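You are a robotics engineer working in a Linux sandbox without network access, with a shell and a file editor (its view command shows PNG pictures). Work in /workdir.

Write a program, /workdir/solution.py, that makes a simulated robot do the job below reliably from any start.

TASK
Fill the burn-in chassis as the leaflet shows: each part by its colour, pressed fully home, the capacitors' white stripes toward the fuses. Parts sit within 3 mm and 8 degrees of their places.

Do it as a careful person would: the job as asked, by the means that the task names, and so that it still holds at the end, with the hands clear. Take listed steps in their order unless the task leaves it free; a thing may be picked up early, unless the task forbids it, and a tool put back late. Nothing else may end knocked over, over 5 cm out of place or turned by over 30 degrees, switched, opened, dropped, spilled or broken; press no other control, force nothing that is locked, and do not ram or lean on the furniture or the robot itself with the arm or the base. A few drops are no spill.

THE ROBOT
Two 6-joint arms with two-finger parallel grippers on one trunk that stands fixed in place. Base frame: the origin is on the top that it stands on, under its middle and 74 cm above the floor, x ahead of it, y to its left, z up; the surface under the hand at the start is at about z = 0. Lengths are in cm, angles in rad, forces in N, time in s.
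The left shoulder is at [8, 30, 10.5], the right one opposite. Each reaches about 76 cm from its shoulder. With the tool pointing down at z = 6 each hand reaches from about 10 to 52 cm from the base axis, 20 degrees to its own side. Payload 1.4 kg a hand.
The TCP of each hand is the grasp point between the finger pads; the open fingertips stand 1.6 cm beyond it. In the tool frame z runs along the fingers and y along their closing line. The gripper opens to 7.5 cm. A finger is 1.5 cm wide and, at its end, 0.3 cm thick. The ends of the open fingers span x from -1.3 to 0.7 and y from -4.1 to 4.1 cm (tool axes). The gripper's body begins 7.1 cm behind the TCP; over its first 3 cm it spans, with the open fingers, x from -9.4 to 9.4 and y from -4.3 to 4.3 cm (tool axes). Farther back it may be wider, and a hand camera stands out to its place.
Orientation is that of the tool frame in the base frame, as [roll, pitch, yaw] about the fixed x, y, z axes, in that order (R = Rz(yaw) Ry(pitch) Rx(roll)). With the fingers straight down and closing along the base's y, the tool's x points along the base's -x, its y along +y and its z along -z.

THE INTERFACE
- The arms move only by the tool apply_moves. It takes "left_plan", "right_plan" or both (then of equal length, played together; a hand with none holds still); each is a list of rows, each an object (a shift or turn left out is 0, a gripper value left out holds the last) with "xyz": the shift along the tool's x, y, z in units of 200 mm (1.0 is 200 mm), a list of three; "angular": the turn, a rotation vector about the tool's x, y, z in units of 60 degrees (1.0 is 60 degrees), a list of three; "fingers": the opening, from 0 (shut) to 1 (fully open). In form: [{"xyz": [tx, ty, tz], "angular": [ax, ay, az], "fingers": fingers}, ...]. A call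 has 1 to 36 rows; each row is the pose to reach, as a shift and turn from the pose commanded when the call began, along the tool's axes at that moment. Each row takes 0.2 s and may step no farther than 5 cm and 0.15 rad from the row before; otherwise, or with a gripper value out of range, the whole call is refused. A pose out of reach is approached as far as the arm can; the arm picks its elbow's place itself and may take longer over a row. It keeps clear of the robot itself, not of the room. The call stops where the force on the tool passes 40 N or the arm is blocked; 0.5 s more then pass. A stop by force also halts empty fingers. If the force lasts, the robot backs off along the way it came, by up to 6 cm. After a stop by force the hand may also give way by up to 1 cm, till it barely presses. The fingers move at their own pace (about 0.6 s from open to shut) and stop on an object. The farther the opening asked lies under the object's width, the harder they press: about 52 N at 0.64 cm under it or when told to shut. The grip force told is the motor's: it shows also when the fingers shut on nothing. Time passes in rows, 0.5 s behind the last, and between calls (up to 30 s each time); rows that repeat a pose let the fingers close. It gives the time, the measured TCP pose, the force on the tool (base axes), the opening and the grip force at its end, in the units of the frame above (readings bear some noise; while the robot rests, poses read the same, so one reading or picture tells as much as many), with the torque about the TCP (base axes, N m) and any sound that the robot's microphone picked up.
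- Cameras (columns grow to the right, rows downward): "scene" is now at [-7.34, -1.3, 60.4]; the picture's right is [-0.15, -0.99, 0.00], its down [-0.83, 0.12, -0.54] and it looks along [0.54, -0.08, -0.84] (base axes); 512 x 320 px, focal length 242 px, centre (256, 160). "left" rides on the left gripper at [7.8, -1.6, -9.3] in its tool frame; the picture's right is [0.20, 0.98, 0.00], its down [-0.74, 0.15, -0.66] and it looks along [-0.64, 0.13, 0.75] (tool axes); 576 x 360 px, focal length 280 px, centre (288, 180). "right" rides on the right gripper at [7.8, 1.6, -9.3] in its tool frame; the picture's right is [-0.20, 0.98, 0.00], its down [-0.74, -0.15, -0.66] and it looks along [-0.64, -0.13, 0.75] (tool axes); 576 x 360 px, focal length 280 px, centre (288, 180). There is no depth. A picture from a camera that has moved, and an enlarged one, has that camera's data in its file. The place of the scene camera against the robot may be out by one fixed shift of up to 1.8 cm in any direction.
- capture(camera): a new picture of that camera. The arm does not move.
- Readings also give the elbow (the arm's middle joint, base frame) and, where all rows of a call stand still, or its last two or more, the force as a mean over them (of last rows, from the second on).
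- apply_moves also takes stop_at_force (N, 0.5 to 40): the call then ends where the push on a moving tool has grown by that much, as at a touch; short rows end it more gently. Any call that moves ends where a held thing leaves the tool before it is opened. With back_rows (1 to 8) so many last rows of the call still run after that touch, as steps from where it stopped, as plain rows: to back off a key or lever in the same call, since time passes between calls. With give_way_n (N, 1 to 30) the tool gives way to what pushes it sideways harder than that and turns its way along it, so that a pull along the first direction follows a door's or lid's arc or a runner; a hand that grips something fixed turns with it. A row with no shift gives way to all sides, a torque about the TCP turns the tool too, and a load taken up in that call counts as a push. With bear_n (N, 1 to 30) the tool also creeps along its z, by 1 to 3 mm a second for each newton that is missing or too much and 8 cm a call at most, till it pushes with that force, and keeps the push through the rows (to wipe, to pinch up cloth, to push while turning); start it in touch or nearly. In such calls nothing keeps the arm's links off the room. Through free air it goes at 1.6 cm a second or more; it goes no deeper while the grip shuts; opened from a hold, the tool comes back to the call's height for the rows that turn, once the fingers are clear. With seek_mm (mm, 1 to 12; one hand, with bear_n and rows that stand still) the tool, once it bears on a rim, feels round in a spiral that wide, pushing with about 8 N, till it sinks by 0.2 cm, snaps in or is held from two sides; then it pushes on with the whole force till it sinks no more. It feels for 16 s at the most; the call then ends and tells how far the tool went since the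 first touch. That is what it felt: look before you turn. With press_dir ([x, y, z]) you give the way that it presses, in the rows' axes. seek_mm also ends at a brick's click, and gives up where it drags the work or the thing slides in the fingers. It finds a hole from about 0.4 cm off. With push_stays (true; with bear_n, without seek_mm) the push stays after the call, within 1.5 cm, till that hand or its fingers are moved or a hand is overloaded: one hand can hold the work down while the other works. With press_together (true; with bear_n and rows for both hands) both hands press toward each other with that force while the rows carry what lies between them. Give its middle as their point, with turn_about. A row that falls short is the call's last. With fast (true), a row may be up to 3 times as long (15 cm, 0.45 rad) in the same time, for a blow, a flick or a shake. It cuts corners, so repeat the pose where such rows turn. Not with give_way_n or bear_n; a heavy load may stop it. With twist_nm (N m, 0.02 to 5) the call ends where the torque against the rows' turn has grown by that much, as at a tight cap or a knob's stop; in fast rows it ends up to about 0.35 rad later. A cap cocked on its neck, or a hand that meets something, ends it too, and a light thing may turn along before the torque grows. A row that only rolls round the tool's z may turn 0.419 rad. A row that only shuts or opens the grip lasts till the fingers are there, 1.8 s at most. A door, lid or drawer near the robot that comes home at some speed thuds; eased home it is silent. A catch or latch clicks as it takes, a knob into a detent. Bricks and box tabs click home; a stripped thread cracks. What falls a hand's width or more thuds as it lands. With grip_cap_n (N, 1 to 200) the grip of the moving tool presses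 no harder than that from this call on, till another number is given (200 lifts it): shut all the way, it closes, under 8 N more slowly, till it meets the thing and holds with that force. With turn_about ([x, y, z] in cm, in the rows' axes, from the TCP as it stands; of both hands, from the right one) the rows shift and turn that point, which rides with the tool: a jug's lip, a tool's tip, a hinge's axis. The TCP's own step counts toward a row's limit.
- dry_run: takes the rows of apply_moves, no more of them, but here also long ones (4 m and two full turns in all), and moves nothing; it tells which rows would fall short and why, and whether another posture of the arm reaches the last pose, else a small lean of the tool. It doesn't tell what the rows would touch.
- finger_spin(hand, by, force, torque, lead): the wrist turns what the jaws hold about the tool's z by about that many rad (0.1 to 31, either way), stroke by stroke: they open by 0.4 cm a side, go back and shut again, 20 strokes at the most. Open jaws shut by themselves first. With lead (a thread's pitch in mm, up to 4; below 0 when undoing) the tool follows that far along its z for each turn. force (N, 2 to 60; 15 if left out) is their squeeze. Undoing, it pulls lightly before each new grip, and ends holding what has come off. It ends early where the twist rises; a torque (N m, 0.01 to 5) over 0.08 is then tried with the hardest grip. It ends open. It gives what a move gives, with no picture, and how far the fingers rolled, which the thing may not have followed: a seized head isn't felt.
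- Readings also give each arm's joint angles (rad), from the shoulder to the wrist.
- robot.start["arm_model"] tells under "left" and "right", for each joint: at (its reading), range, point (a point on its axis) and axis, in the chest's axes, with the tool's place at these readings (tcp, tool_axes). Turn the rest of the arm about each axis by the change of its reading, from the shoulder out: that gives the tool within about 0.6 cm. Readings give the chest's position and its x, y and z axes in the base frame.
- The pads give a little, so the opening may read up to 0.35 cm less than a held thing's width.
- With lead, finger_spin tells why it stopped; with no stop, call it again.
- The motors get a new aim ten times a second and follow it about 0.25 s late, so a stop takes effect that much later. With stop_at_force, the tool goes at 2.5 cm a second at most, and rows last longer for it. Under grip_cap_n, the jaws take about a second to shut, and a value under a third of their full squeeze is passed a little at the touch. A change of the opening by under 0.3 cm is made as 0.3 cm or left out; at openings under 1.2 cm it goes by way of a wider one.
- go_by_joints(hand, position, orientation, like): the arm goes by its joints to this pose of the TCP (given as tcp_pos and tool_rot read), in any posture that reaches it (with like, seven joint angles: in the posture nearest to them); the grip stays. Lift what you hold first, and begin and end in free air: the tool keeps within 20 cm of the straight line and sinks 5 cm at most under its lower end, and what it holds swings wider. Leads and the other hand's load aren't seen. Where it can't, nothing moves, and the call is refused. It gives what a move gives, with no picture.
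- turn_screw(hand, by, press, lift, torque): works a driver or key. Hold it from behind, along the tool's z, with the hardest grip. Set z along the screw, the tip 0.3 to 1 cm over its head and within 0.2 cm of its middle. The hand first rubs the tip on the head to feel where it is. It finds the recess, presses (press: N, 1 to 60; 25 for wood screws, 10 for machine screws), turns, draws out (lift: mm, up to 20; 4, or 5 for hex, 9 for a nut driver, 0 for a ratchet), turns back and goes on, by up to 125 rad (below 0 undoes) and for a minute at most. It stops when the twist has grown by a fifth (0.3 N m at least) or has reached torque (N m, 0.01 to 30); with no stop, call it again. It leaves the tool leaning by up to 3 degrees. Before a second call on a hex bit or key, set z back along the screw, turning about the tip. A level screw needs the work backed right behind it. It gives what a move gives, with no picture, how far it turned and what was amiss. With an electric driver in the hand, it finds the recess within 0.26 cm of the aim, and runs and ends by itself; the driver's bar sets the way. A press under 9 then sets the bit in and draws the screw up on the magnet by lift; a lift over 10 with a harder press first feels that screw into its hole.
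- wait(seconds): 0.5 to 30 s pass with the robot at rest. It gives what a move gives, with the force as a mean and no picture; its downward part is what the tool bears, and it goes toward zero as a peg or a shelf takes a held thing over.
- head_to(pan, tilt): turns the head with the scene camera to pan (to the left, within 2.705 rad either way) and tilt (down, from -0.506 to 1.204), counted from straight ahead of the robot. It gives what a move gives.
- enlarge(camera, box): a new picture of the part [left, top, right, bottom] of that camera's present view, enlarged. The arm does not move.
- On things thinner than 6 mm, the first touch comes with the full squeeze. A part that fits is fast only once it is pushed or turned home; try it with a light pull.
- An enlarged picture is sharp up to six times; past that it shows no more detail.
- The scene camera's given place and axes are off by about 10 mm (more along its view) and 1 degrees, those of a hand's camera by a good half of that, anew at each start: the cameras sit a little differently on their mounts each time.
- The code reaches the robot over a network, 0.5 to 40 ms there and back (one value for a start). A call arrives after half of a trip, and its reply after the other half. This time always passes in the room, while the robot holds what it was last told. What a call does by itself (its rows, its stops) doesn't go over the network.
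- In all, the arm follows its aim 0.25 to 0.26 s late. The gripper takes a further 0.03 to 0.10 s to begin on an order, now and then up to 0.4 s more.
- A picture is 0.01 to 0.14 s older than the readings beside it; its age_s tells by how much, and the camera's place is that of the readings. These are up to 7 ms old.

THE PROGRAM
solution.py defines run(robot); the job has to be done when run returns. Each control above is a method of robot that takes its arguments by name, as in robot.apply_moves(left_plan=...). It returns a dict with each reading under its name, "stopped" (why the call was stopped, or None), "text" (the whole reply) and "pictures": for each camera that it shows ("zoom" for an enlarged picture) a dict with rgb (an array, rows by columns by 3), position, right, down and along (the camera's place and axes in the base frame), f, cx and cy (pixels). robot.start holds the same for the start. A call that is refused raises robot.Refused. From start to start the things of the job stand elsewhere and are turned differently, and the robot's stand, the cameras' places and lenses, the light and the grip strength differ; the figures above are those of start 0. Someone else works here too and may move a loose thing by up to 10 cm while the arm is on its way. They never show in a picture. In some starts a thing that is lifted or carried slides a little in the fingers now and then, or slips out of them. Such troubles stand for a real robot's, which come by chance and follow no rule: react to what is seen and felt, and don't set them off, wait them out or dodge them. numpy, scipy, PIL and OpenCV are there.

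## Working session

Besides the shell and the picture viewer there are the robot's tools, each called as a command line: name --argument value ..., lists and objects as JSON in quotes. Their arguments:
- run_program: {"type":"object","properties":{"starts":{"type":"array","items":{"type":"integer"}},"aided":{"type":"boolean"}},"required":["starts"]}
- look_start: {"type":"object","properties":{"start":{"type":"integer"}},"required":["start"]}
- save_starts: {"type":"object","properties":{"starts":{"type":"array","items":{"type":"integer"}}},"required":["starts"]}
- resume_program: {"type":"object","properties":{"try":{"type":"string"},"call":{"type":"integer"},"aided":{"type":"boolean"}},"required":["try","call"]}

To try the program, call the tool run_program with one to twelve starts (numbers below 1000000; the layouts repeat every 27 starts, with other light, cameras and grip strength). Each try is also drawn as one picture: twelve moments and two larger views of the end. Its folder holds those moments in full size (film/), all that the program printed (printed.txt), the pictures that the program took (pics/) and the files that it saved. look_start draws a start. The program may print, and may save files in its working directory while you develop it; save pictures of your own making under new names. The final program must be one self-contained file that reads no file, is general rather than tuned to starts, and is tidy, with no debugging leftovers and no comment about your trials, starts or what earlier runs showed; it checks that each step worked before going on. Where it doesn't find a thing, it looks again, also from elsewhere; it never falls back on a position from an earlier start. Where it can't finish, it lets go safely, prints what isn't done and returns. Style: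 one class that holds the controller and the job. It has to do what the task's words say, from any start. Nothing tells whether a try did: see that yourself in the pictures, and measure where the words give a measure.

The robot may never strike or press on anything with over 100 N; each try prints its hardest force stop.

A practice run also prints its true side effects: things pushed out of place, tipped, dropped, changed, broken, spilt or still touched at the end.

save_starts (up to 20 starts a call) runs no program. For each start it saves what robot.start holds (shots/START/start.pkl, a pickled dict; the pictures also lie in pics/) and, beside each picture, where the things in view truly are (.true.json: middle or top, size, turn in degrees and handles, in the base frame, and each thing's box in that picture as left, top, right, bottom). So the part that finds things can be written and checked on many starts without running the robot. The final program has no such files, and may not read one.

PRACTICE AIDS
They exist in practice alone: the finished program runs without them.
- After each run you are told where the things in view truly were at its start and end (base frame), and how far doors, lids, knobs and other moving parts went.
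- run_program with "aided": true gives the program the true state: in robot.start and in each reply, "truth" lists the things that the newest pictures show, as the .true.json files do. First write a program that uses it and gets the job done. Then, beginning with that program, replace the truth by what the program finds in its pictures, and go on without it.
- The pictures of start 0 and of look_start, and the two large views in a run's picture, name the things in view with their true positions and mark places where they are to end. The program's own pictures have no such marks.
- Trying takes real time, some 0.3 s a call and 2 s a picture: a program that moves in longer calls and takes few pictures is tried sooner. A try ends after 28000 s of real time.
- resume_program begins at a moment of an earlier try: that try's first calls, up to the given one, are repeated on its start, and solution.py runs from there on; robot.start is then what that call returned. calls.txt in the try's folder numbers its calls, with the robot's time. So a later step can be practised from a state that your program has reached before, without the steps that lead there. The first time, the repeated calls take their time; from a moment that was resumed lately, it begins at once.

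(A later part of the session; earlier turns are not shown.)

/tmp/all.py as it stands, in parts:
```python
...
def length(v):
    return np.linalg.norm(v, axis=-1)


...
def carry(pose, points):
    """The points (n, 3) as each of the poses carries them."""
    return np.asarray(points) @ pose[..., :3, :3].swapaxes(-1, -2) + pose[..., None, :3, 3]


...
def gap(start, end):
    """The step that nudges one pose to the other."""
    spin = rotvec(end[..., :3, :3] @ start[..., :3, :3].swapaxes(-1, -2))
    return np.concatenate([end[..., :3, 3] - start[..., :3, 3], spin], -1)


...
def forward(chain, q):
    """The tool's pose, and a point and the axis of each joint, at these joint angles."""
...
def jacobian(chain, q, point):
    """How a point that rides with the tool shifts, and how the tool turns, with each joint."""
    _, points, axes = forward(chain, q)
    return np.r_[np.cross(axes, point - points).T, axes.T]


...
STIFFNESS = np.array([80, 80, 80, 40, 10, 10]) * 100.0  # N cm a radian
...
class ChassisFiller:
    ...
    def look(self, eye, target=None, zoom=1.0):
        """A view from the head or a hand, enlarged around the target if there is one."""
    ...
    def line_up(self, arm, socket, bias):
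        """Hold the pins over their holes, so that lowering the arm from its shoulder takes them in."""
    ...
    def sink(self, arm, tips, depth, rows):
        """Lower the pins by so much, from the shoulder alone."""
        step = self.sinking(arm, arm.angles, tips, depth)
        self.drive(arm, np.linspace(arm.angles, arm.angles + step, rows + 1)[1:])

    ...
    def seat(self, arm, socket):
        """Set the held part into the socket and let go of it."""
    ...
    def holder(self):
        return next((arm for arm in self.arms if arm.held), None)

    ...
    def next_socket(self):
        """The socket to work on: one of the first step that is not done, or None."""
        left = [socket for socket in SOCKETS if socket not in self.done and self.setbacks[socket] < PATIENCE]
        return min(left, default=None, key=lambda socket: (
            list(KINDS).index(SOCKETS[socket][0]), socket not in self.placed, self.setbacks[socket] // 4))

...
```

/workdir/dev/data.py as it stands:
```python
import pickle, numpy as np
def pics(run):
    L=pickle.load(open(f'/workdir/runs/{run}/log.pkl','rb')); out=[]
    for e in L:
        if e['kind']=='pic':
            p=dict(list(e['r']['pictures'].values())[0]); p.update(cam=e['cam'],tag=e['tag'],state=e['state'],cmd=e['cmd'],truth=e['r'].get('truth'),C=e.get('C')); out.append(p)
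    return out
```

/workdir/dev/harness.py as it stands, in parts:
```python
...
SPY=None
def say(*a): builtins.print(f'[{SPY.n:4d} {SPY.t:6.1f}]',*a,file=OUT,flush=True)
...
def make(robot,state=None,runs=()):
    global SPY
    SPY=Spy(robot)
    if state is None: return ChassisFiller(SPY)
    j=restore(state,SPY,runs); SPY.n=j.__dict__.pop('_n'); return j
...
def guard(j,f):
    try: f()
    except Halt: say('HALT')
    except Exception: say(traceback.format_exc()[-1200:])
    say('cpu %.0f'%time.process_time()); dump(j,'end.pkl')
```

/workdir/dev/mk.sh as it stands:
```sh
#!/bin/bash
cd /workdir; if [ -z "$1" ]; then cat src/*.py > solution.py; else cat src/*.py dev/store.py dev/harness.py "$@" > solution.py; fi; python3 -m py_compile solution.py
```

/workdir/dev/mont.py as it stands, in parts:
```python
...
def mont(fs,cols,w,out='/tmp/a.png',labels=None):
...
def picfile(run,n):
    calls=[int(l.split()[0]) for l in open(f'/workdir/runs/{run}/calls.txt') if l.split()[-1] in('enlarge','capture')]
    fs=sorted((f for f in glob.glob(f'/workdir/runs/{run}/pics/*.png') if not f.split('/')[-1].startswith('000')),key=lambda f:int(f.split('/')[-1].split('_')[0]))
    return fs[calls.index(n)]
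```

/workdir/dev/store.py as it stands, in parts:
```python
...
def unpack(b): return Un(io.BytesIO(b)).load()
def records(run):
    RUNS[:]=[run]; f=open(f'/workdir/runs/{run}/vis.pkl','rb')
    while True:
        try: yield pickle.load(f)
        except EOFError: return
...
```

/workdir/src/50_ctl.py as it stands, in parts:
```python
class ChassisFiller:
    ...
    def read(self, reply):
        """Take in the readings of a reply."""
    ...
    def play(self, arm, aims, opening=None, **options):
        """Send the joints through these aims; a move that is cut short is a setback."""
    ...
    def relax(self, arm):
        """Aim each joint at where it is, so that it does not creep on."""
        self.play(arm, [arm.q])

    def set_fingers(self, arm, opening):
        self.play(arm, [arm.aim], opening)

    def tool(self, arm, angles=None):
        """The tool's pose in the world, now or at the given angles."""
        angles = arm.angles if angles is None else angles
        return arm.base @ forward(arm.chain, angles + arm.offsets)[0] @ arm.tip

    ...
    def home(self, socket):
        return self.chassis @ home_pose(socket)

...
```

run_program --starts '[0,16]' --aided true

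```text
start 0: the program ran to its end; ended at 360 s after 260 calls; force stops 1, the hardest at 40 N; side effects: burn capacitor2 is still touched; picture: runs/029_start0/film.png
truly, at the start (base frame, cm): blue plug-in capacitor middle [41.9, 12.6, 2.1], turned 155.0 degrees; brown plug-in capacitor middle [42.6, 25.7, 2.1], turned 135.0 degrees; brown plug-in capacitor middle [43.1, -26.2, 2.1], turned 7.0 degrees; blue plug-in capacitor middle [43.0, -36.1, 2.1], turned 147.0 degrees; orange plug-in relay middle [38.5, 13.0, 3.6], turned -90.0 degrees; orange plug-in relay middle [51.0, 20.1, 2.1], turned -89.0 degrees; orange plug-in relay middle [38.5, -25.0, 3.6], turned -90.0 degrees; red shorting link middle [53.5, -37.7, 1.2], turned 73.0 degrees; red shorting link middle [30.5, -31.5, 3.1], turned -90.0 degrees; yellow blade fuse middle [30.5, -25.0, 3.1], turned -90.0 degrees; blue blade fuse middle [32.0, 9.8, 2.0], turned -179.0 degrees; yellow blade fuse middle [31.3, 26.7, 1.3], turned -123.0 degrees; blue blade fuse middle [26.9, 21.0, 1.3], turned 152.0 degrees; burn-in chassis middle [37.5, -6.0, 2.5], turned -90.0 degrees; burn-in kit board middle [36.5, -6.0, 1.3], turned -90.0 degrees; burn-in leaflet middle [63.5, -13.0, 13.3], turned -90.0 degrees
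truly, at the end (base frame, cm): blue plug-in capacitor middle [41.9, 12.6, 2.0], turned 155.0 degrees; brown plug-in capacitor middle [42.8, -0.6, 5.9], turned -90.0 degrees; brown plug-in capacitor middle [22.1, -5.2, 14.4], turned 130.0 degrees; blue plug-in capacitor middle [42.7, 4.8, 5.8], turned -90.0 degrees; orange plug-in relay middle [38.5, 13.0, 3.6], turned -90.0 degrees; orange plug-in relay middle [51.0, 20.1, 2.1], turned -89.0 degrees; orange plug-in relay middle [38.5, -25.0, 3.6], turned -90.0 degrees; red shorting link middle [30.5, -31.5, 3.1], turned -90.0 degrees; blue blade fuse middle [32.0, 9.8, 2.0], turned -180.0 degrees; yellow blade fuse middle [31.3, 26.7, 1.3], turned -123.0 degrees; blue blade fuse middle [26.9, 21.0, 1.3], turned 152.0 degrees; burn-in chassis middle [37.5, -6.0, 2.5], turned -90.0 degrees; burn-in kit board middle [36.5, -6.0, 1.3], turned -90.0 degrees; burn-in leaflet middle [63.5, -13.0, 13.3], turned -90.0 degrees

start 16: the program ran to its end; ended at 340 s after 260 calls; force stops 0; side effects: none; picture: runs/029_start16/film.png
truly, at the start (base frame, cm): blue plug-in capacitor middle [45.9, -5.0, 2.0], turned 90.0 degrees; brown plug-in capacitor middle [45.8, 4.0, 2.0], turned -108.0 degrees; brown plug-in capacitor middle [41.5, -40.0, 4.2], turned 0.0 degrees; blue plug-in capacitor middle [38.9, -55.7, 2.1], turned 73.0 degrees; orange plug-in relay middle [30.4, 0.2, 2.6], turned -78.0 degrees; orange plug-in relay middle [37.0, 13.5, 2.1], turned 158.0 degrees; orange plug-in relay middle [44.7, -23.8, 2.1], turned 11.0 degrees; red shorting link middle [38.3, -46.4, 1.4], turned -5.0 degrees; red shorting link middle [25.5, -46.5, 3.1], turned -90.0 degrees; yellow blade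 fuse middle [25.5, -40.0, 3.1], turned -90.0 degrees; blue blade fuse middle [25.7, -5.3, 3.1], turned 98.0 degrees; yellow blade fuse middle [25.5, 4.5, 3.1], turned -90.0 degrees; blue blade fuse middle [16.6, -1.0, 1.3], turned -163.0 degrees
truly, at the end (base frame, cm): blue plug-in capacitor middle [38.0, -10.3, 6.0], turned -90.0 degrees; brown plug-in capacitor middle [45.8, 4.0, 2.0], turned -108.0 degrees; brown plug-in capacitor middle [10.1, -11.7, 1.2], turned -133.0 degrees; blue plug-in capacitor middle [38.9, -55.7, 2.1], turned 73.0 degrees; orange plug-in relay middle [30.4, 0.2, 2.6], turned -78.0 degrees; orange plug-in relay middle [37.0, 13.5, 2.1], turned 158.0 degrees; orange plug-in relay middle [44.7, -23.8, 2.1], turned 11.0 degrees; red shorting link middle [38.3, -46.4, 1.4], turned -5.0 degrees; red shorting link middle [25.5, -46.5, 3.1], turned -90.0 degrees; yellow blade fuse middle [25.5, -40.0, 3.1], turned -90.0 degrees; blue blade fuse middle [25.3, -5.4, 2.5], turned 89.0 degrees; yellow blade fuse middle [25.5, 4.5, 3.1], turned -90.0 degrees; blue blade fuse middle [16.6, -1.0, 1.3], turned -163.0 degrees; burn-in chassis middle [32.5, -21.0, 2.5], turned -90.0 degrees; burn-in kit board middle [31.5, -21.0, 1.3], turned -90.0 degrees
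```

```bash
cd /workdir; cut -c1-190 runs/029_start0/out.txt; echo; cut -c1-190 runs/029_start16/out.txt
```

```text
[  30    9.7] survey 13
[  73  101.0] prepared [('blu', 'fus', '1.00'), ('blu', 'fus', '1.53'), ('yel', 'fus', '1.42'), ('yel', 'fus', '1.40'), ('ora', 'rel', '1.27'), ('red', 'lin', '1.10'), ('blu', 'cap', '0.74')
[  73  101.0] PICK C1 right blue [  5.76 -29.74   2.23] cost 1.45 onward 1.31 lean -90 roll -60 at [0.89 0.   0.8 ] tilt 2 open 4.1
[  75  108.7]   located blue capacitor [  5.87 -29.99   2.22] [-0.54 -0.84  0.01] m 1.02 err [ 0.14 -0.25  0.12]
[  83  118.2]   closed right w 2.40 lean -90 roll -60 at [0.87 0.   0.56] miss [ 0.04 -0.05  0.21]
[  85  120.1]   held lean -91 roll -63 at [0.88 0.01 0.73] score 0.78 share 0.92 shown 0.96 moved 0.26
[  85  120.1]        err [ 0.13 -0.23  0.02]
[  85  120.1] PASS right cost 1.45
[  85  120.1]   meeting [ 0.59  0.14  0.11 -0.35 -0.95  1.26] lean   0 roll-150 at [0.   0.   1.87] room 0.49
[  87  124.8]   held lean -91 roll -62 at [0.88 0.   0.72] score 0.87 share 0.92 shown 0.97 moved 0.04
[  87  124.8]        err [ 0.31 -0.17  0.2 ]
[  89  130.7]   offered [-0.1   0.22  0.02  0.16  0.24  1.54]
[  91  132.3]   offered [ 0.05 -0.07  0.02  0.22 -0.52  0.48]
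[  97  139.3]   closed left w 2.40 lean  -0 roll-151 at [-0.03  0.    1.68] miss [ 0.02 -0.13  0.18]
[ 101  143.3]   held lean   0 roll-152 at [-0.02  0.01  1.71] score 0.59 share 0.96 shown 0.89 moved 0.07
[ 101  143.3]        err [ 0.09 -0.03  0.13]
[ 102  148.5] SEAT C1 left lean   0 roll-152 at [-0.02  0.01  1.71]
[ 104  151.6]     align left [(0.3, 132, 0.94)] [-0.01 -0.31 -0.28] [([37.5, -6.0, 2.5], -90.0)]
[ 105  151.6]   held lean   0 roll-152 at [-0.03  0.01  1.74] score 0.64 share 0.97 shown 0.94 moved 0.04
[ 105  151.6]        err [ 0.05 -0.23 -0.15]
[ 108  154.1]     align left [(0.3, 139, 0.92)] [0.16 0.03 0.29] [([37.5, -6.0, 2.5], -90.0)]
[ 108  154.1]     pins [-1.9  -4.68  6.66  0.42  0.22 -0.65] grip [-0.04  0.01  1.75] err [ 0.23  0.07 -0.03]
[ 111  156.2]     pins [ 0.45 -0.12  7.38  1.44 -0.58  1.08] grip [-0.04  0.01  1.76] err [ 0.23 -0.01 -0.06]
[ 114  158.3]     pins [ 0.69 -0.77  7.3   1.44 -0.58  0.25] grip [-0.04  0.01  1.75] err [ 0.25  0.02 -0.07]
[ 115  160.6]   press (16,)
[ 116  162.5]       F [ 0.1 -0.2 14. ]
[ 118  163.4]     pins [ 0.26  0.13 -4.42  2.32  0.46  0.37] grip [-0.03  0.01  1.73] err [ 0.25  0.07 -0.04]
[ 121  166.9] PRESS C1
[ 123  169.2]   proud 0.52 left tilt 1 drift [ 0.01 -0.08 -0.02] err [ 0.21  0.16 -0.46]
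[ 127  173.9]   press (22, 41)
[ 129  177.7]       F [-1.3 -0.5 38.3]
[ 132  180.3]   proud 0.10 left tilt 0 drift [-0.02 -0.07 -0.08] err [ 0.21  0.06 -0.06]
[ 132  180.3] DONE C1 err [ 0.21  0.06 -0.06]
[ 132  180.3] PICK C2 left brown [ 4.87 31.41  2.18] cost 1.87 onward 1.61 lean -90 roll -90 at [0.89 0.   0.8 ] tilt 12 open 4.1
[ 135  188.4]   located brown capacitor [ 4.93 31.42  2.07] [0.7  0.71 0.03] m 0.88 err [ 0.13  0.02 -0.01]
[ 143  198.0]   closed left w 2.40 lean -91 roll -90 at [0.66 0.   0.76] miss [0.17 0.06 0.06]
[ 145  199.9]   held lean -90 roll -88 at [ 0.73 -0.02  0.83] score 0.61 share 0.95 shown 0.80 moved 0.17
[ 145  199.9]        err [ 0.15 -0.06  0.07]
[ 145  199.9] PASS left cost 1.72
[ 145  199.9]   meeting [-0.59 -0.13  0.4  -0.52  0.65 -1.51] lean  18 roll   0 at [0.61 0.   1.77] room 0.55
[ 147  203.5]   held lean -90 roll -88 at [ 0.74 -0.02  0.83] score 0.69 share 0.89 shown 0.86 moved 0.01
[ 147  203.5]        err [0.33 0.16 0.14]
[ 150  211.4]   offered [-0.07 -0.33 -0.   -1.21 -0.41 -0.26]
[ 152  212.8]   offered [ 0.03  0.18  0.07 -0.18 -0.47  0.09]
[ 158  220.0]   closed right w 2.40 lean  18 roll  -0 at [0.7  0.   1.63] miss [-0.09  0.06  0.15]
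[ 162  224.0]   held lean  19 roll  -0 at [0.76 0.   1.63] score 0.33 share 0.96 shown 0.48 moved 0.09
[ 162  224.0]        err [ 0.21 -0.05  0.12]
[ 163  227.8] SEAT C2 right lean  19 roll  -0 at [0.76 0.   1.63]
[ 166  234.3]   held lean  19 roll  -1 at [0.76 0.   1.63] score 0.32 share 0.97 shown 0.39 moved 0.02
[ 166  234.3] ** Setback: the part is not seen in the fingers
[ 168  238.0]   held lean  19 roll  -1 at [0.75 0.   1.64] score 0.55 share 0.93 shown 0.76 moved 0.02
[ 168  238.0]        err [-0.04  0.02  0.09]
[ 168  238.0] SEAT C2 right lean  19 roll  -1 at [0.75 0.   1.64]
[ 171  241.7]   held lean  19 roll  -1 at [0.75 0.   1.64] score 0.34 share 0.97 shown 0.43 moved 0.01
[ 171  241.7]        err [-0.02 -0.01  0.05]
[ 174  244.3]     pins [ 0.78  1.33  5.81 -0.05  0.6  -0.28] grip [ 0.74 -0.    1.66] err [0.24 0.09 0.08]
[ 177  246.4]     pins [ 0.86 -0.18  6.13 -0.44  0.63  0.92] grip [ 0.74 -0.    1.66] err [0.25 0.06 0.01]
[ 180  248.5]     pins [ 0.84  0.85  6.1  -0.14  0.58  0.04] grip [ 0.74 -0.    1.66] err [0.24 0.05 0.01]
[ 181  250.9]   press (16,)
[ 182  252.8]       F [ 1.4  0.4 14. ]
[ 184  253.7]     pins [-0.64  0.21 -2.9  -0.81  1.59  0.19] grip [0.74 0.   1.66] err [0.24 0.11 0.01]
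[ 189  259.2] PRESS C2
[ 191  261.2]   proud 0.53 right tilt 16 drift [-0.25 -0.02  0.01] err [ 0.24  0.06 -0.46]
[ 195  265.9]   press (22, 41)
[ 197  269.8]   !! apply_moves stopped in row 7 (right hand): the force on the tool passed its limit at 40 N (the readings are from after the stop); the commanded pose is now the measured on
[ 200  271.9]   proud 0.02 right tilt 17 drift [-0.12 -0.12 -0.  ] err [ 0.34 -0.04 -0.16]
[ 200  271.9] DONE C2 err [ 0.34 -0.04 -0.16]
[ 200  271.9] PICK C3 right brown [  5.59 -19.83   2.25] cost 3.18 onward 1.71 lean-105 roll-105 at [0.86 0.   1.83] tilt 28 open 3.5
[ 202  276.8]   located brown capacitor [  5.74 -19.94   2.1 ] [ 0.11 -0.99  0.07] m 0.74 err [ 0.19 -0.17  0.03]
[ 210  286.3]   closed right w 2.34 lean-105 roll-119 at [0.95 0.   1.77] miss [-0.11  0.1  -0.01]
[ 212  288.2]   held lean-103 roll-121 at [1.12 0.03 1.71] score 0.70 share 0.91 shown 0.85 moved 0.29
[ 212  288.2]        err [0.17 0.01 0.13]
[ 212  288.2] PASS right cost 1.79
[ 212  288.2]   meeting [ 0.38 -0.79  1.03 -0.97 -0.62  1.45] lean -18 roll -30 at [-0.61  0.    1.77] room 1.00
[ 214  291.6]   held lean-100 roll-122 at [1.09 0.01 1.73] score 0.75 share 0.92 shown 0.89 moved 0.15
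[ 214  291.6]        err [ 0.05 -0.1   0.15]
[ 216  295.1]   offered [ 0.11  0.11 -0.15 -1.08 -0.31 -0.35]
[ 218  296.5]   offered [-0.03 -0.05  0.14 -1.28 -1.54  2.08]
[ 224  303.5]   closed left w 2.38 lean -19 roll -30 at [-0.62  0.    1.7 ] miss [-0.01  0.04  0.07]
[ 228  307.3]   held lean -16 roll -31 at [-0.43  0.01  1.71] score 0.19 share 0.97 shown 0.39 moved 0.34
[ 228  307.3] ** Setback: the part is not seen in the fingers
[ 231  314.7]   held lean -16 roll -32 at [-0.41  0.01  1.69] score 0.36 share 0.96 shown 0.70 moved 0.38
[ 231  314.7]        err [ 0.11 -0.06  0.08]
[ 231  314.7] PASS left cost 2.82
[ 231  314.7]   meeting [-1.09 -0.93  0.85 -0.69 -0.15  1.61] lean -90 roll  60 at [0.89 0.   1.1 ] room 0.54
[ 234  321.6]   held lean -16 roll -32 at [-0.41  0.    1.69] score 0.30 share 0.94 shown 0.58 moved 0.02
[ 234  321.6]        err [ 0.23 -0.01  0.1 ]
[ 236  326.4]   offered [-0.12 -0.09 -0.26 -0.04  0.43 -0.41]
[ 238  328.0]   offered [-0.05  0.06  0.06 -0.41 -0.25  0.16]
[ 244  335.0]   closed right w 2.40 lean -91 roll  60 at [0.97 0.   1.  ] miss [-0.09 -0.05  0.08]
[ 248  338.7]   held lean -91 roll  60 at [1.09 0.02 0.94] score 0.78 share 0.99 shown 0.85 moved 0.15
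[ 248  338.7]        err [0.23 0.03 0.12]
[ 249  344.3] PASS right cost 1.61
[ 249  344.3]   meeting [ 0.38 -0.76  1.18 -0.86 -0.9   1.86] lean  18 roll -30 at [0.61 0.   1.77] room 0.77
[ 251  346.6]   held lean -91 roll  60 at [1.1  0.02 0.93] score 0.73 share 0.96 shown 0.83 moved 0.02
[ 251  346.6]        err [ 0.17 -0.03  0.13]
[ 254  353.3]   offered [ 0.16 -0.08 -0.04  0.69 -0.96  1.15]
[ 256  354.9]   offered [-0.06 -0.06  0.06 -0.12 -0.13 -0.1 ]
[ 260  360.1] HALT
[ 260  360.1] cpu 23

[  30    9.8] survey 13
[  74  111.2] prepared [('blu', 'fus', '1.52'), ('blu', 'fus', '1.18'), ('yel', 'fus', '1.43'), ('ora', 'rel', '0.87'), ('ora', 'rel', '1.33'), ('yel', 'fus', '1.33'), ('blu', 'cap', '1.13')
[  74  111.2] PICK C1 left blue [13.74 16.06  2.23] cost 2.54 onward 1.77 lean 120 roll 120 at [-0.77  0.    1.54] tilt 30 open 4.1
[  76  119.6]   located blue capacitor [13.74 16.34  2.09] [-1.   -0.06  0.02] m 1.09 err [-0.09  0.32  0.11]
[  83  128.1]   closed left w 2.37 lean 120 roll  90 at [-0.87  0.    1.3 ] miss [-0.01 -0.06  0.03]
[  85  130.0]   held lean 118 roll  94 at [-0.66 -0.02  1.28] score 0.75 share 0.98 shown 0.90 moved 0.29
[  85  130.0]        err [-0.12 -0.   -0.03]
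[  85  130.0] PASS left cost 1.73
[  85  130.0]   meeting [-0.75 -1.02  1.06 -0.86  0.65  0.7 ] lean   0 roll   0 at [0.   0.   1.87] room 0.39
[  87  134.8]   held lean 118 roll  96 at [-0.68 -0.02  1.29] score 0.59 share 0.90 shown 0.84 moved 0.05
[  87  134.8]        err [0.01 0.15 0.05]
[  90  143.5]   offered [ 0.06 -0.39  0.19  0.18  2.36 -0.19]
[  92  144.9]   offered [-0.01  0.23 -0.05 -0.08 -0.64 -0.61]
[  96  149.7]   closed right w 2.39 lean   0 roll  -0 at [0.11 0.   1.8 ] miss [-0.11 -0.02  0.07]
[ 100  153.5]   held lean   2 roll  -0 at [ 0.07 -0.01  1.99] score 0.48 share 0.98 shown 0.80 moved 0.23
[ 100  153.5]        err [0.11 0.18 0.25]
[ 101  157.9] SEAT C1 right lean   2 roll  -0 at [ 0.07 -0.01  1.99]
[ 105  164.7]   held lean   1 roll  -0 at [ 0.05 -0.01  2.01] score 0.54 share 0.97 shown 0.91 moved 0.03
[ 105  164.7]        err [ 0.03 -0.05 -0.05]
[ 108  167.2]     pins [ 0.31 -0.38  5.6  -0.59  0.27 -0.61] grip [ 0.07 -0.01  2.  ] err [ 0.04 -0.01  0.06]
[ 111  169.3]     pins [ 0.29  0.29  5.78 -0.53  0.23 -1.39] grip [ 0.07 -0.01  1.99] err [ 0.04  0.05 -0.02]
[ 114  171.4]     pins [ 0.35  0.34  6.17 -0.52  0.18 -1.39] grip [ 0.07 -0.01  1.99] err [0.04 0.06 0.02]
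[ 117  173.5]     pins [ 0.38  0.35  6.25 -0.53  0.18 -1.41] grip [ 0.07 -0.01  1.99] err [0.05 0.06 0.02]
[ 120  175.6]     pins [ 0.37  0.33  6.3  -0.49  0.11 -1.37] grip [ 0.07 -0.01  1.99] err [0.04 0.05 0.03]
[ 121  178.0]   press (16,)
[ 122  179.9]       F [-1.   0.  12.6]
[ 124  180.6]     pins [-0.77  0.23 -1.83 -1.02  1.45 -0.98] grip [ 0.07 -0.01  2.  ] err [ 0.08 -0.03  0.02]
[ 129  185.9] PRESS C1
[ 131  187.8]   proud 0.65 right tilt 0 drift [-0.09 -0.02 -0.06] err [ 0.1   0.   -0.66]
[ 135  192.8]   press (22, 41)
[ 137  196.6]       F [ 3.2  2.7 34.2]
[ 140  199.1] ** Setback: the part does not stand in its socket
[ 148  203.9] survey 13
[ 148  203.9] PICK C1 right blue [ 5.68 10.43  6.16] cost 0.02 onward 0.01 lean   0 roll -75 at [0.   0.   0.71] tilt 6 open 4.1
[ 150  210.8]   located blue capacitor [ 5.22 10.4   6.7 ] [ 0.02  0.12 -0.99] m 0.76 err [ 0.13 -0.05 -0.03]
[ 158  220.0]   closed right w 2.37 lean  -1 roll -76 at [0.02 0.   0.5 ] miss [-0.01 -0.01  0.2 ]
[ 159  221.9]   press (-8,)
[ 160  223.9]       F [-1.6  0.2 -9.7]
[ 161  224.6]   press (-16,)
[ 162  226.5]       F [  0.2   0.7 -14.7]
[ 163  227.4]   press (-24,)
[ 166  230.1]   held lean  -1 roll -77 at [ 0.16 -0.01  0.54] score 0.72 share 1.00 shown 0.93 moved 0.17
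[ 166  230.1]        err [ 0.03  0.26 -0.11]
[ 166  230.1] SEAT C1 right lean  -1 roll -77 at [ 0.16 -0.01  0.54]
[ 169  232.4]   held lean  -1 roll -77 at [ 0.16 -0.01  0.54] score 0.66 share 0.98 shown 0.93 moved 0.01
[ 169  232.4]        err [ 0.08  0.01 -0.01]
[ 172  235.0]     pins [ 0.45 -0.62  7.98 -0.13  0.13 -0.4 ] grip [ 0.15 -0.01  0.56] err [ 0.05  0.14 -0.  ]
[ 175  237.1]     pins [ 0.89 -0.62  3.94 -0.45  0.7  -1.78] grip [ 0.14 -0.01  0.57] err [ 0.02  0.06 -0.01]
[ 178  239.2]     pins [ 1.02 -0.2   6.12 -0.25  0.55 -1.99] grip [ 0.14 -0.01  0.56] err [0.02 0.09 0.01]
[ 181  241.3]     pins [ 0.99 -0.2   6.12 -0.27  0.58 -2.03] grip [ 0.14 -0.01  0.56] err [0.02 0.09 0.01]
[ 184  243.4]     pins [ 0.96 -0.18  6.11 -0.27  0.61 -1.94] grip [ 0.14 -0.01  0.56] err [0.02 0.09 0.01]
[ 187  245.5]     pins [ 0.91 -0.19  6.07 -0.28  0.63 -1.91] grip [ 0.14 -0.01  0.56] err [0.02 0.09 0.01]
[ 190  247.6]     pins [ 0.87 -0.25  6.   -0.27  0.62 -1.89] grip [ 0.14 -0.01  0.56] err [0.01 0.09 0.  ]
[ 193  252.0]   press (16,)
[ 194  254.0]       F [-0.2  0.5 13.6]
[ 196  254.9]     pins [ 0.1   0.9  -3.28  0.23  1.93 -1.47] grip [ 0.14 -0.01  0.56] err [-0.01  0.08 -0.03]
[ 199  258.5] PRESS C1
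[ 201  260.5]   proud 0.40 right tilt 3 drift [ 0.02 -0.12 -0.09] err [-0.1   0.   -0.56]
[ 205  265.4]   press (22, 41)
[ 207  269.3]       F [-0.4  0.6 36.6]
[ 210  271.8]   proud 0.50 right tilt 3 drift [-0.01 -0.11 -0.07] err [ 0.3   0.1  -0.36]
[ 214  276.8]   press (22, 41)
[ 216  280.6]       F [ 2.2  1.7 37.9]
[ 219  283.2]   proud 0.23 right tilt 3 drift [ 0.02 -0.15 -0.07] err [-0.2   0.1  -0.26]
[ 219  283.2] DONE C1 err [-0.2   0.1  -0.26]
[ 219  283.2] PICK C2 right brown [  8.82 -18.8    4.96] cost 0.01 onward 0.00 lean   0 roll -75 at [0.   0.   0.21] tilt 1 open 4.1
[ 221  289.0]   located brown capacitor [  9.04 -19.03   4.61] [-0.02  0.   -1.  ] m 0.69 err [ 0.04 -0.03 -0.02]
[ 229  298.8]   closed right w 2.39 lean  15 roll -75 at [-0.07  0.    0.53] miss [ 0.   -0.02  0.26]
[ 231  300.7]   held lean  15 roll -78 at [-0.02  0.02  0.43] score 0.61 share 0.99 shown 0.76 moved 0.18
[ 231  300.7]        err [ 0.11 -0.21  0.07]
[ 231  300.7] SEAT C2 right lean  15 roll -78 at [-0.02  0.02  0.43]
[ 234  305.1]   held lean  10 roll -75 at [0.11 0.04 0.33] score 0.05 share 0.85 shown 0.36 moved 0.40
[ 234  305.1] ** Setback: the part is not seen in the fingers
[ 236  307.8]   held lean  15 roll -79 at [-0.03  0.01  0.46] score 0.39 share 1.00 shown 0.62 moved 0.06
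[ 236  307.8]        err [ 0.13  0.05 -0.01]
[ 236  307.8] SEAT C2 right lean  15 roll -79 at [-0.03  0.01  0.46]
[ 239  310.4]   held lean  15 roll -79 at [-0.03  0.01  0.45] score 0.11 share 1.00 shown 0.36 moved 0.02
[ 239  310.4] ** Setback: the part is not seen in the fingers
[ 241  313.1]   held lean  15 roll -79 at [-0.03  0.01  0.46] score 0.56 share 0.99 shown 0.73 moved 0.02
[ 241  313.1]        err [-0.08  0.03  0.1 ]
[ 241  313.1] SEAT C2 right lean  15 roll -79 at [-0.03  0.01  0.46]
[ 244  315.9]   held lean  15 roll -79 at [-0.03  0.01  0.45] score 0.11 share 0.97 shown 0.37 moved 0.01
[ 244  315.9] ** Setback: the part is not seen in the fingers
[ 246  319.6]   held lean  15 roll -79 at [-0.03  0.01  0.46] score 0.36 share 1.00 shown 0.59 moved 0.01
[ 246  319.6]        err [0.05 0.06 0.08]
[ 246  319.6] SEAT C2 right lean  15 roll -79 at [-0.03  0.01  0.46]
[ 249  323.3]   held lean  15 roll -79 at [-0.03  0.01  0.45] score 0.11 share 0.98 shown 0.37 moved 0.02
[ 249  323.3] ** Setback: the part is not seen in the fingers
[ 250  326.2] PUT right
[ 260  339.4] HALT
[ 260  339.4] cpu 24
```

```bash
cd /workdir; cat dev/mont.py; python3 - <<'EOF'
exec(open('/workdir/dev/lib.py').read())
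r='029_start16'
ns=[124,131,140,201,210,219]
ims=[]
for n in ns:
    im=cv2.imread(picfile(r,n)); ims.append(cv2.resize(im[90:290,140:460],None,fx=1.25,fy=1.25,interpolation=cv2.INTER_CUBIC))
mont(ims,3,400,labels=[str(n) for n in ns])
EOF
```

```text
import sys,cv2,numpy as np,glob
def mont(fs,cols,w,out='/tmp/a.png',labels=None):
    ims=[]
    for i,f in enumerate(fs):
        im=cv2.imread(f) if isinstance(f,str) else f
        im=cv2.resize(im,(w,w*5//8),interpolation=cv2.INTER_AREA if im.shape[1]>w else cv2.INTER_CUBIC)
        t=labels[i] if labels else (f.split('/')[-1][:-4] if isinstance(f,str) else str(i))
        cv2.putText(im,t,(3,14),0,.45,(0,0,0),3); cv2.putText(im,t,(3,14),0,.45,(0,255,255),1)
        ims.append(im)
    while len(ims)%cols: ims.append(ims[0]*0)
    cv2.imwrite(out,np.vstack([np.hstack(ims[i:i+cols]) for i in range(0,len(ims),cols)]))
if __name__=='__main__':
    d=sys.argv[1]; cols=int(sys.argv[2]); w=int(sys.argv[3])
    fs=[f for f in sorted(glob.glob(d+'/pics/*.png')) if not f.split('/')[-1].startswith('000')]
    if len(sys.argv)>4: fs=eval('fs['+sys.argv[4]+']') if ':' in sys.argv[4] else [fs[int(i)] for i in sys.argv[4].split(',')]
    mont(fs,cols,w)
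def picfile(run,n):
    calls=[int(l.split()[0]) for l in open(f'/workdir/runs/{run}/calls.txt') if l.split()[-1] in('enlarge','capture')]
    fs=sorted((f for f in glob.glob(f'/workdir/runs/{run}/pics/*.png') if not f.split('/')[-1].startswith('000')),key=lambda f:int(f.split('/')[-1].split('_')[0]))
    return fs[calls.index(n)]
```

View /tmp/a.png

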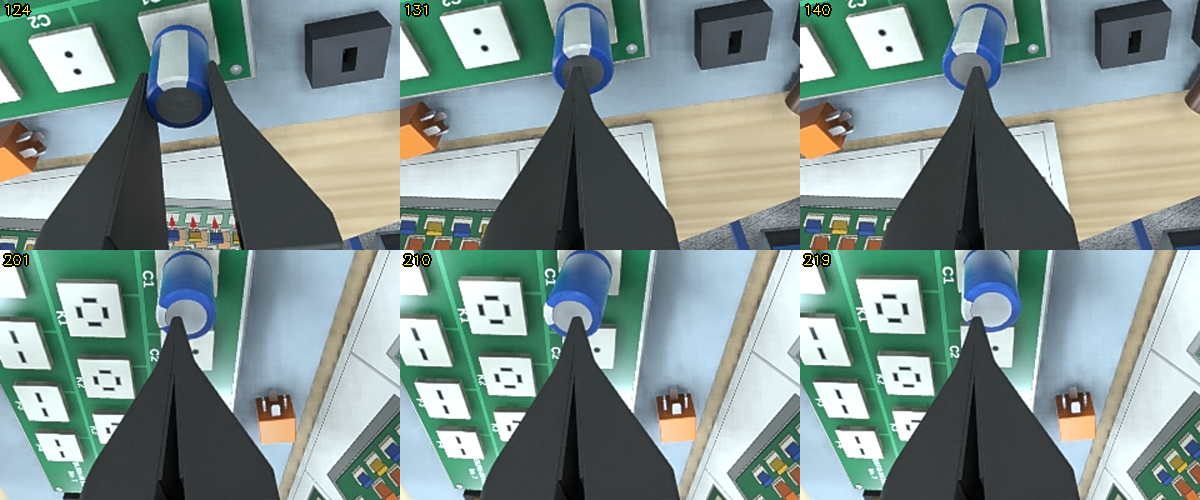

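```bash
cd /workdir; cat > dev/t20.py <<'EOF'
exec(open('/workdir/dev/lib.py').read())
for run in sys.argv[1:]:
    print(run)
    for kind,n,b in records(run):
        if kind=='align':
            d=unpack(b)
            if d['eye']=='scene': continue
            T=[t for t in d['truth'] if 'chassis' not in t['name'] and 'board' not in t['name'] and 4<t['centre'][2]<7.1 and abs(t['centre'][1]-d['org'][1])<13]
            print(n,d['fits'],[(np.round(np.array(t['centre'])-d['org'],1).tolist(),t['yaw'],t['tilt']) for t in T])
EOF
python3 dev/t20.py 029_start0 029_start16 | grep -v '\[\]$'; python3 - <<'EOF'
exec(open('/workdir/dev/lib.py').read())
for kind,n,b in records('029_start16'):
    if kind=='align' and n==131: print([t for t in unpack(b)['truth'] if 'blue plug' in t['name'] or 'chassis' in t['name']])
EOF
```

```text
029_start0
118 [(0.3, 119, 0.83)] [([5.2, 10.7, 6.2], -91.0, 2)]
123 [(0.3, 127, 0.72)] [([5.2, 10.7, 6.2], -90.0, 2)]
132 [(0.3, 129, 0.72)] [([5.2, 10.8, 5.8], -90.0, 0)]
165 [(0.3, 191, 0.99)] [([5.2, 10.8, 5.8], -90.0, 0)]
170 [(0.3, 188, 0.98)] [([5.2, 10.8, 5.8], -90.0, 0)]
174 [(0.3, 234, 0.96)] [([5.2, 10.8, 5.8], -90.0, 0)]
177 [(0.3, 228, 0.97)] [([5.2, 10.8, 5.8], -90.0, 0)]
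180 [(0.3, 232, 0.96)] [([5.2, 10.8, 5.8], -90.0, 0)]
184 [(0.3, 259, 0.96)] [([5.2, 5.4, 6.3], -90.0, 1), ([5.2, 10.8, 5.8], -90.0, 0)]
191 [(0.3, 201, 0.99)] [([5.2, 5.4, 6.2], -90.0, 1), ([5.2, 10.8, 5.8], -90.0, 0)]
200 [(0.3, 183, 0.98)] [([5.1, 5.5, 5.9], -90.0, 4), ([5.2, 10.8, 5.8], -90.0, 0)]
029_start16
124 [(0.3, 251, 0.91)] [([5.2, 10.9, 6.4], -91.0, 1)]
131 [(0.3, 252, 0.87)] [([5.2, 10.8, 6.4], -90.0, 1)]
140 [(0.3, 253, 0.86)] [([5.1, 10.5, 6.3], -90.0, 6)]
175 [(0.3, 177, 0.82)] [([5.4, 10.7, 7.0], -92.0, 2)]
196 [(0.3, 172, 0.8)] [([5.4, 10.8, 6.3], -92.0, 2)]
201 [(0.3, 152, 0.75)] [([5.4, 10.8, 6.3], -90.0, 2)]
210 [(0.3, 159, 0.77)] [([5.0, 10.7, 6.1], -90.0, 7)]
219 [(0.3, 152, 0.75)] [([5.5, 10.7, 6.0], -90.0, 5)]
233 [(0.3, 271, 0.85)] [([5.5, 10.7, 6.0], -90.0, 5)]
238 [(0.3, 256, 0.86)] [([5.5, 10.7, 6.0], -90.0, 5)]
243 [(0.3, 258, 0.85)] [([5.5, 10.7, 6.0], -90.0, 5)]
248 [(0.3, 251, 0.82)] [([5.5, 10.7, 6.0], -90.0, 5)]
[{'name': 'blue plug-in capacitor', 'centre': [37.7, -10.2, 6.4], 'size': [2.5, 2.5, 4.8], 'yaw': -90.0, 'tilt': 1, 'foot_top_z': [4.0, 8.8]}, {'name': 'blue plug-in capacitor', 'centre': [38.9, -55.7, 2.1], 'size': [2.5, 2.5, 4.8], 'yaw': 73.0, 'tilt': 90, 'foot_top_z': [0.7, 3.4]}, {'name': 'burn-in chassis', 'centre': [32.5, -21.0, 2.5], 'size': [28.4, 17.4, 3.4], 'yaw': -90.0, 'tilt': 0, 'foot_top_z': [0.8, 4.2]}]
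```

```bash
cd /workdir; for r in runs/025_start*; do echo $r; awk '/SEAT/{print} /pins/{last=$0} /press/{if(last)print last; last=""; print; p=1; next} p&&/pins|proud/{print; last=""; p=0} /DONE/{print}' $r/out.txt | cut -c1-125 | sed 's/grip \[[^]]*\]//; s/^\[ *\([0-9]*\) *[0-9.]*\]/\1/' | grep -v "press 12" | tr -s ' ' ; done | head -150
```

```text
runs/025_start0
124 SEAT C1 left lean 19 roll 1 at [ 0.69 -0.01 1.79]
139 pins [ 0.98 -0.83 7.45 -0.05 -0.47 0.76] err [-0.02 0.02 0.05]
142 pins [-0.66 -0.08 -7.13 1.11 1.53 0.31] err [ 0.1 -0.05 0.09]
143 press 27
145 proud 0.16 kin -0.06 err [ 0.1 0.1 -0.06]
146 press 31
148 proud 0.17 kin -0.03 err [ 0.1 0.1 -0.06]
149 press 34
151 proud 0.18 kin 0.00 err [ 0. 0.1 -0.06]
152 press -8
153 press -16
154 press -24
155 press -32
runs/025_start13
102 SEAT C1 right lean 18 roll 60 at [0.7 0.03 2.29]
126 pins [ 0.31 0.52 5.52 -0.34 -0.23 -2. ] err [ 0.02 -0.03 0.05]
129 pins [-0.94 -0.89 -6.75 -1.49 1.04 -1.79] err [ 0.05 -0.03 0.12]
130 press 27
132 proud 0.14 kin 0.05 err [ 0.1 0. -0.06]
133 press 31
135 proud 0.11 kin 0.01 err [ 0.1 0. -0.06]
158 SEAT K1 right lean 17 roll 0 at [-0.27 -0. 1.04]
228 SEAT K1 right lean 36 roll-178 at [ 0.93 -0.06 1.73]
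246 pins [ 0.13 0.61 5.05 0.89 0.54 -3.09] err [0.13 0.03 0.05]
249 pins [-0.53 0.23 -2.15 -0.37 1.39 -1.93] err [0.1 0.04 0.03]
252 press 27
254 proud 0.06 kin -0.05 err [ 0.1 -0. -0.05]
258 DONE K1 err [ 0.1 -0. -0.05]
270 SEAT J1 right lean -0 roll 90 at [0.06 0.01 1.51]
280 pins [ 0.76 0.35 4.39 0.55 0.13 -0.83] err [0.08 0.01 0.03]
283 pins [ -0.11 -0.21 -10.9 -1.39 2.03 -0.23] err [ 0.06 0.03 -0. ]
284 press 27
286 proud 0.47 kin 0.30 err [ 0.1 0. -0.41]
287 press 31
289 proud 0.31 kin 0.16 err [ 0.1 0. -0.21]
290 press 34
292 proud 0.11 kin -0.03 err [ 0.1 0. -0.01]
296 DONE J1 err [ 0.1 0. -0.01]
309 SEAT F1 right lean 11 roll 90 at [0.21 0.03 1.25]
325 pins [0.08 0.4 2.96 0.05 0.89 2.25] err [0.13 0.04 0.1 ]
328 pins [-0. 0.32 -5.64 -0.73 1.74 0.91] err [0.05 0.05 0.04]
329 press 27
331 proud 0.07 kin -0.07 err [0.1 0. 0.04]
335 DONE F1 err [0.1 0. 0.04]
366 SEAT K2 right lean -1 roll 90 at [-0.26 0.01 2. ]
388 pins [ 0.4 0.07 5.31 1.14 -0.05 1.1 ] err [ 0.14 -0.03 -0.02]
391 pins [ 0.41 0.48 -5.06 0.49 0.88 0.98] err [0.07 0.03 0.04]
392 press 27
394 proud 0.13 kin 0.06 err [ 0.1 0. -0.05]
395 press 31
397 proud 0.06 kin -0.04 err [ 0.1 0. -0.05]
401 DONE K2 err [ 0.1 0. -0.05]
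runs/025_start16
85 SEAT J1 right lean 0 roll -90 at [-0. 0. 0.83]
97 pins [ 1.19 -0.5 5.86 -0.53 -0.1 1.53] err [ 0.12 -0.03 0.08]
100 pins [-0.31 -0.47 -8.37 0.11 2.62 0.55] err [ 0.06 -0.05 0.05]
101 press 27
103 proud 0.61 kin 0.59 err [ 0. 0. -0.61]
104 press 31
106 proud 0.54 kin 0.49 err [ 0. 0. -0.51]
107 press 34
109 proud 0.48 kin 0.41 err [ 0.1 0. -0.41]
110 press -8
111 press -16
113 SEAT J1 right lean -3 roll -90 at [-0.12 -0.02 1.01]
121 SEAT J1 right lean -5 roll -90 at [-0.14 -0.03 1.06]
150 SEAT F1 right lean -0 roll 90 at [-0. -0.05 1.53]
158 SEAT F1 right lean -0 roll 89 at [-0.06 -0.06 1.62]
166 SEAT F1 right lean 0 roll 89 at [-0.08 -0.06 1.64]
218 SEAT C1 right lean 3 roll -1 at [ 0.13 -0.02 2.58]
227 SEAT C1 right lean 2 roll -1 at [ 0.11 -0.01 2.6 ]
235 SEAT C1 right lean 3 roll -1 at [ 0.1 -0.02 2.62]
241 pins [ 0.09 5.04 7.37 -0.09 -0.01 -0.13] err [0.01 0.61 0.04]
283 SEAT K1 right lean 2 roll -91 at [-0.02 0.01 2.02]
291 SEAT K1 right lean -0 roll 90 at [0.04 0. 1.94]
299 SEAT K1 right lean -1 roll 90 at [ 0.03 -0. 1.97]
runs/025_start3
84 SEAT J1 right lean 2 roll -0 at [-0.03 0.01 0.92]
90 pins [ 1.46 0.33 6.92 0.05 -1.48 0.07] err [ 0.19 0.03 -0.02]
93 pins [ 0.01 0.03 -14.72 -0.67 1.15 0.03] err [ 0.14 0.03 -0.08]
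94 press 27
96 proud 0.10 kin -0.01 err [ 0.1 0. -0.01]
100 DONE J1 err [ 0.1 0. -0.01]
112 SEAT F1 right lean -0 roll -90 at [-0.16 0. 1.55]
136 pins [ 0.72 0.25 7.18 -0.67 0.41 -1.31] err [0.08 0.04 0.02]
139 pins [-0.09 0.34 -5.67 -1.61 1.73 -0.5 ] err [0.14 0.08 0.03]
140 press 27
142 proud 0.30 kin -0.00 err [ 0.1 0. -0.06]
143 press 31
145 proud 0.28 kin -0.00 err [ 0.1 0. -0.06]
146 press 34
148 proud 0.24 kin -0.02 err [ 0.1 0. -0.06]
149 press -8
150 press -16
151 press -24
152 press -32
154 SEAT F1 right lean -7 roll 90 at [-0.3 0.01 1.62]
160 pins [ 0.32 0.83 -8.62 0.29 -1.24 0.74] err [-0.8 -0.53 -0.06]
169 pins [ 0.31 0.85 -8.51 0.81 -1.51 0.61] err [-0.81 -0.54 -0.05]
173 press -8
174 press -16
175 press -24
177 SEAT F1 right lean -6 roll 90 at [-0.29 0. 1.63]
223 SEAT C1 left lean 18 roll -0 at [ 0.68 -0.01 1.7 ]
232 SEAT C1 left lean 18 roll -0 at [ 0.67 -0. 1.72]
263 SEAT K1 right lean 14 roll-180 at [-0.2 0. 0.94]
271 SEAT K1 right lean 16 roll 0 at [-0.21 -0.01 0.94]
279 SEAT K1 right lean 15 roll 0 at [-0.21 -0.01 0.95]
405 SEAT F1 left lean -1 roll -90 at [-0.01 0.01 1.26]
413 SEAT F1 left lean -1 roll -90 at [-0.01 0.01 1.23]
runs/025_start5
83 SEAT F1 right lean 0 roll 89 at [-0.04 -0.04 1.3 ]
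95 pins [ 0.57 0.74 4.41 -1.17 1.68 -0.63] err [0.01 0.01 0.04]
98 pins [ 0.28 0.22 0.83 -2.22 2.47 -0.5 ] err [ 0.1 -0.01 0.08]
113 pins [ 0.32 1.17 6.05 -0.73 1.43 -1.4 ] err [ 0.08 0.04 -0.1 ]
116 pins [-0.63 0.38 -6.02 -2.67 3. -0.49] err [ 0.13 0.02 -0.01]
117 press 27
119 proud 0.43 kin 0.13 err [ 0.1 -0.1 -0.16]
120 press 31
122 proud 0.24 kin 0.00 err [ 0.1 0. -0.06]
123 press 34
125 proud 0.25 kin 0.02 err [ 0.1 0. -0.06]
126 press -8
128 SEAT F1 right lean -1 roll 89 at [-0.12 -0.04 1.27]
134 pins [ -0.94 0.11 -10.35 -1.18 2.11 0.31] err [-0.03 -0.05 0.06]
152 pins [-0.67 -0.08 -9.86 -0.37 1.2 0.57] err [-0.03 -0.1 0.11]
157 pins [-0.65 -0.1 -9.89 -0.4 1.03 -0.34] err [-0.03 -0.1 0.11]
158 press 27
160 proud -0.00 kin -0.15 err [ 0. -0.1 0.04]
164 DONE F1 err [ 0. -0.1 0.04]
192 SEAT C1 left lean 37 roll -30 at [1.21 0. 2.12]
210 pins [ 0. -0.76 6.73 0.15 1.04 -0.17] err [ 0.04 -0.08 -0.03]
213 pins [ 0.1 -0.14 -3.67 0.92 1.75 -0.11] err [-0.02 -0.05 -0.07]
216 press 27
218 proud 0.37 kin -0.07 err [-0.2 0.1 -0.26]
219 press 31
221 proud 0.37 kin -0.09 err [-0.2 0.1 -0.26]
222 press 34
224 proud 0.37 kin -0.08 err [-0.2 0.1 -0.26]
225 press -8
226 press -16
227 press -24
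228 press -32
230 SEAT C1 left lean 33 roll -35 at [1.17 0.04 2.36]
266 SEAT K1 right lean 1 roll 0 at [0.01 0.01 1.27]
274 SEAT K1 right lean 1 roll 0 at [0.02 0.01 1.29]
282 SEAT K1 right lean 1 roll 0 at [0.01 0.01 1.3 ]
366 SEAT F2 right lean -1 roll 90 at [-0.3 -0. 0.99]
374 SEAT F2 right lean -1 roll 90 at [-0.31 -0.01 1.01]
```

```bash
cd /workdir; cut -c1-200 runs/028*/out.txt | head -22
```

```text
[ 101  141.5] start tip [  0.64   0.87 -12.84] F [0.1 0.1 0.3] M [-0.09, 0.01, -0.05] [([37.8, -31.8, 5.4], -90.0, 3), ([32.5, -21.0, 2.5], -90.0, 0)]
[ 104  145.2] released tip [-0.47  1.1  14.06] F [ 0.5 -0.2 -2.7] M [-0.01, -0.08, 0.01] [([37.7, -31.8, 4.9], -90.0, 0), ([32.5, -21.0, 2.5], -90.0, 0)]
[ 108  147.9] over tip [ 0.07  0.46 11.82] F [0.3 0.6 0.6] M None [([37.7, -31.8, 4.9], -90.0, 0), ([32.5, -21.0, 2.5], -90.0, 0)]
[ 110  150.2] down tip [-1.2   0.29  3.23] F [-0.1  0.1  0.1] M [0.01, 0.0, 0.01] [([37.7, -31.8, 4.9], -89.0, 0), ([32.5, -21.0, 2.5], -90.0, 0)]
[ 111  151.7] 6 tip [-1.53 -0.91  2.16] F [0.3 0.3 5.4] M [0.07, 0.04, 0.04] [([37.7, -31.8, 4.9], -90.0, 0), ([32.5, -21.0, 2.5], -90.0, 0)]
[ 112  153.2] 10 tip [-1.55 -0.95  1.67] F [1.4 0.4 8.1] M [0.0, 0.05, 0.06] [([37.7, -31.8, 4.9], -90.0, 0), ([32.5, -21.0, 2.5], -90.0, 0)]
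[ 113  154.8] 14 tip [-1.78 -1.07  1.18] F [ 0.4 -0.2 11.6] M [0.02, -0.05, 0.04] [([37.7, -31.8, 4.8], -90.0, 0), ([32.5, -21.0, 2.5], -90.0, 0)]
[ 114  156.3] 18 tip [-2.22 -1.11  0.39] F [-1.6 -0.2 15.1] M [0.04, -0.11, -0.01] [([37.7, -31.8, 4.8], -90.0, 2), ([32.5, -21.0, 2.5], -90.0, 0)]
[ 115  157.8] 22 tip [-1.71 -1.2  -0.81] F [ 1.2  0.5 19.9] M [0.0, -0.07, 0.03] [([37.7, -31.8, 4.7], -90.0, 0), ([32.5, -21.0, 2.5], -90.0, 0)]
[ 116  159.3] 26 tip [-3.08 -1.01 -2.2 ] F [ 0.2  0.1 23.2] M [-0.02, -0.14, 0.01] [([37.7, -31.8, 4.7], -90.0, 0), ([32.5, -21.0, 2.5], -90.0, 0)]
[ 117  160.8] 30 tip [-3.71 -0.73 -4.38] F [ 1.7 -0.5 26.7] M [0.01, -0.19, 0.02] [([37.7, -31.8, 4.7], -90.0, 0), ([32.5, -21.0, 2.5], -90.0, 0)]
[ 118  162.4] 34 tip [-4.08 -1.53 -5.97] F [ 3.3  0.2 30.1] M [-0.08, -0.12, 0.09] [([37.7, -31.8, 4.7], -90.0, 0), ([32.5, -21.0, 2.5], -90.0, 0)]
[ 119  163.9] 34 tip [-4.08 -1.72 -6.07] F [ 2.2  0.2 31. ] M [-0.1, -0.22, 0.06] [([37.7, -31.8, 4.7], -90.0, 0), ([32.5, -21.0, 2.5], -90.0, 0)]
[ 120  165.4] 20 tip [-1.57 -1.3  -0.9 ] F [-0.1  0.6 20.9] M [-0.08, -0.12, 0.08] [([37.7, -31.8, 4.7], -90.0, 0), ([32.5, -21.0, 2.5], -90.0, 0)]
[ 121  166.9] 8 tip [-1.52 -0.37  0.58] F [ 0.4 -0.1  8.4] M [-0.05, -0.06, 0.0] [([37.7, -31.8, 4.7], -90.0, 0), ([32.5, -21.0, 2.5], -90.0, 0)]
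[ 122  168.5] 0 tip [-1.52  0.31  1.56] F [0.1 0.8 1. ] M [-0.11, -0.04, 0.0] [([37.7, -31.8, 4.7], -90.0, 0), ([32.5, -21.0, 2.5], -90.0, 0)]
[ 123  168.5] cpu 1
```

```bash
cd /workdir; cat > dev/x2.py <<'EOF'
class Stop(Exception): pass
def run(robot):
    t=robot.start['time_s']; state={157:'029_start16/s101.pkl',148:'029_start0/s102.pkl',227:'029_start0/s163.pkl'}[int(t)]
    j=make(robot,state); arm=j.holder(); part=arm.held; S=j.next_socket()
    def rep(tag):
        c=j.home(S)[:3,3]+j._org
        t=min(SPY.truth,key=lambda t:length(np.array(t['centre'])-c))
        say(tag,'kin',gap(j.home(S),j.tool(arm)@part.pose)*[10,10,10,57,57,57],'F',arm.force,t['centre'],t['yaw'],t['tilt'],t['foot_top_z'])
    def push(point,f):
        spot=carry(forward(arm.chain,arm.q)[0],[point])[0]; aim=arm.q-f*jacobian(arm.chain,arm.q,spot)[2]/STIFFNESS
        j.play(arm,np.r_[np.linspace(arm.aim,aim,4)[1:],[aim]*2]); rep(f)
    def enter(arm,socket):
        tips,height=j.line_up(arm,socket,np.zeros(3)); rep('lined')
        j.sink(arm,tips,height+0.1,5); rep('sunk')
        for k in range(3): j.sink(arm,tips,.2,2); rep('sunk')
        for f in FORCES: push(tips[:3,3],f)
        j.relax(arm); rep('relaxed'); j.set_fingers(arm,arm.width+.8); rep('open'); j.look(arm)
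        raise Stop
    j.enter=enter
    def go():
        try: j.seat(arm,S)
        except Stop: pass
    guard(j,go)
FORCES=(6,9,12,15,18,21,24,28,32,36)
EOF
dev/mk.sh dev/trace.py dev/x2.py
```

```text
(no output)
```

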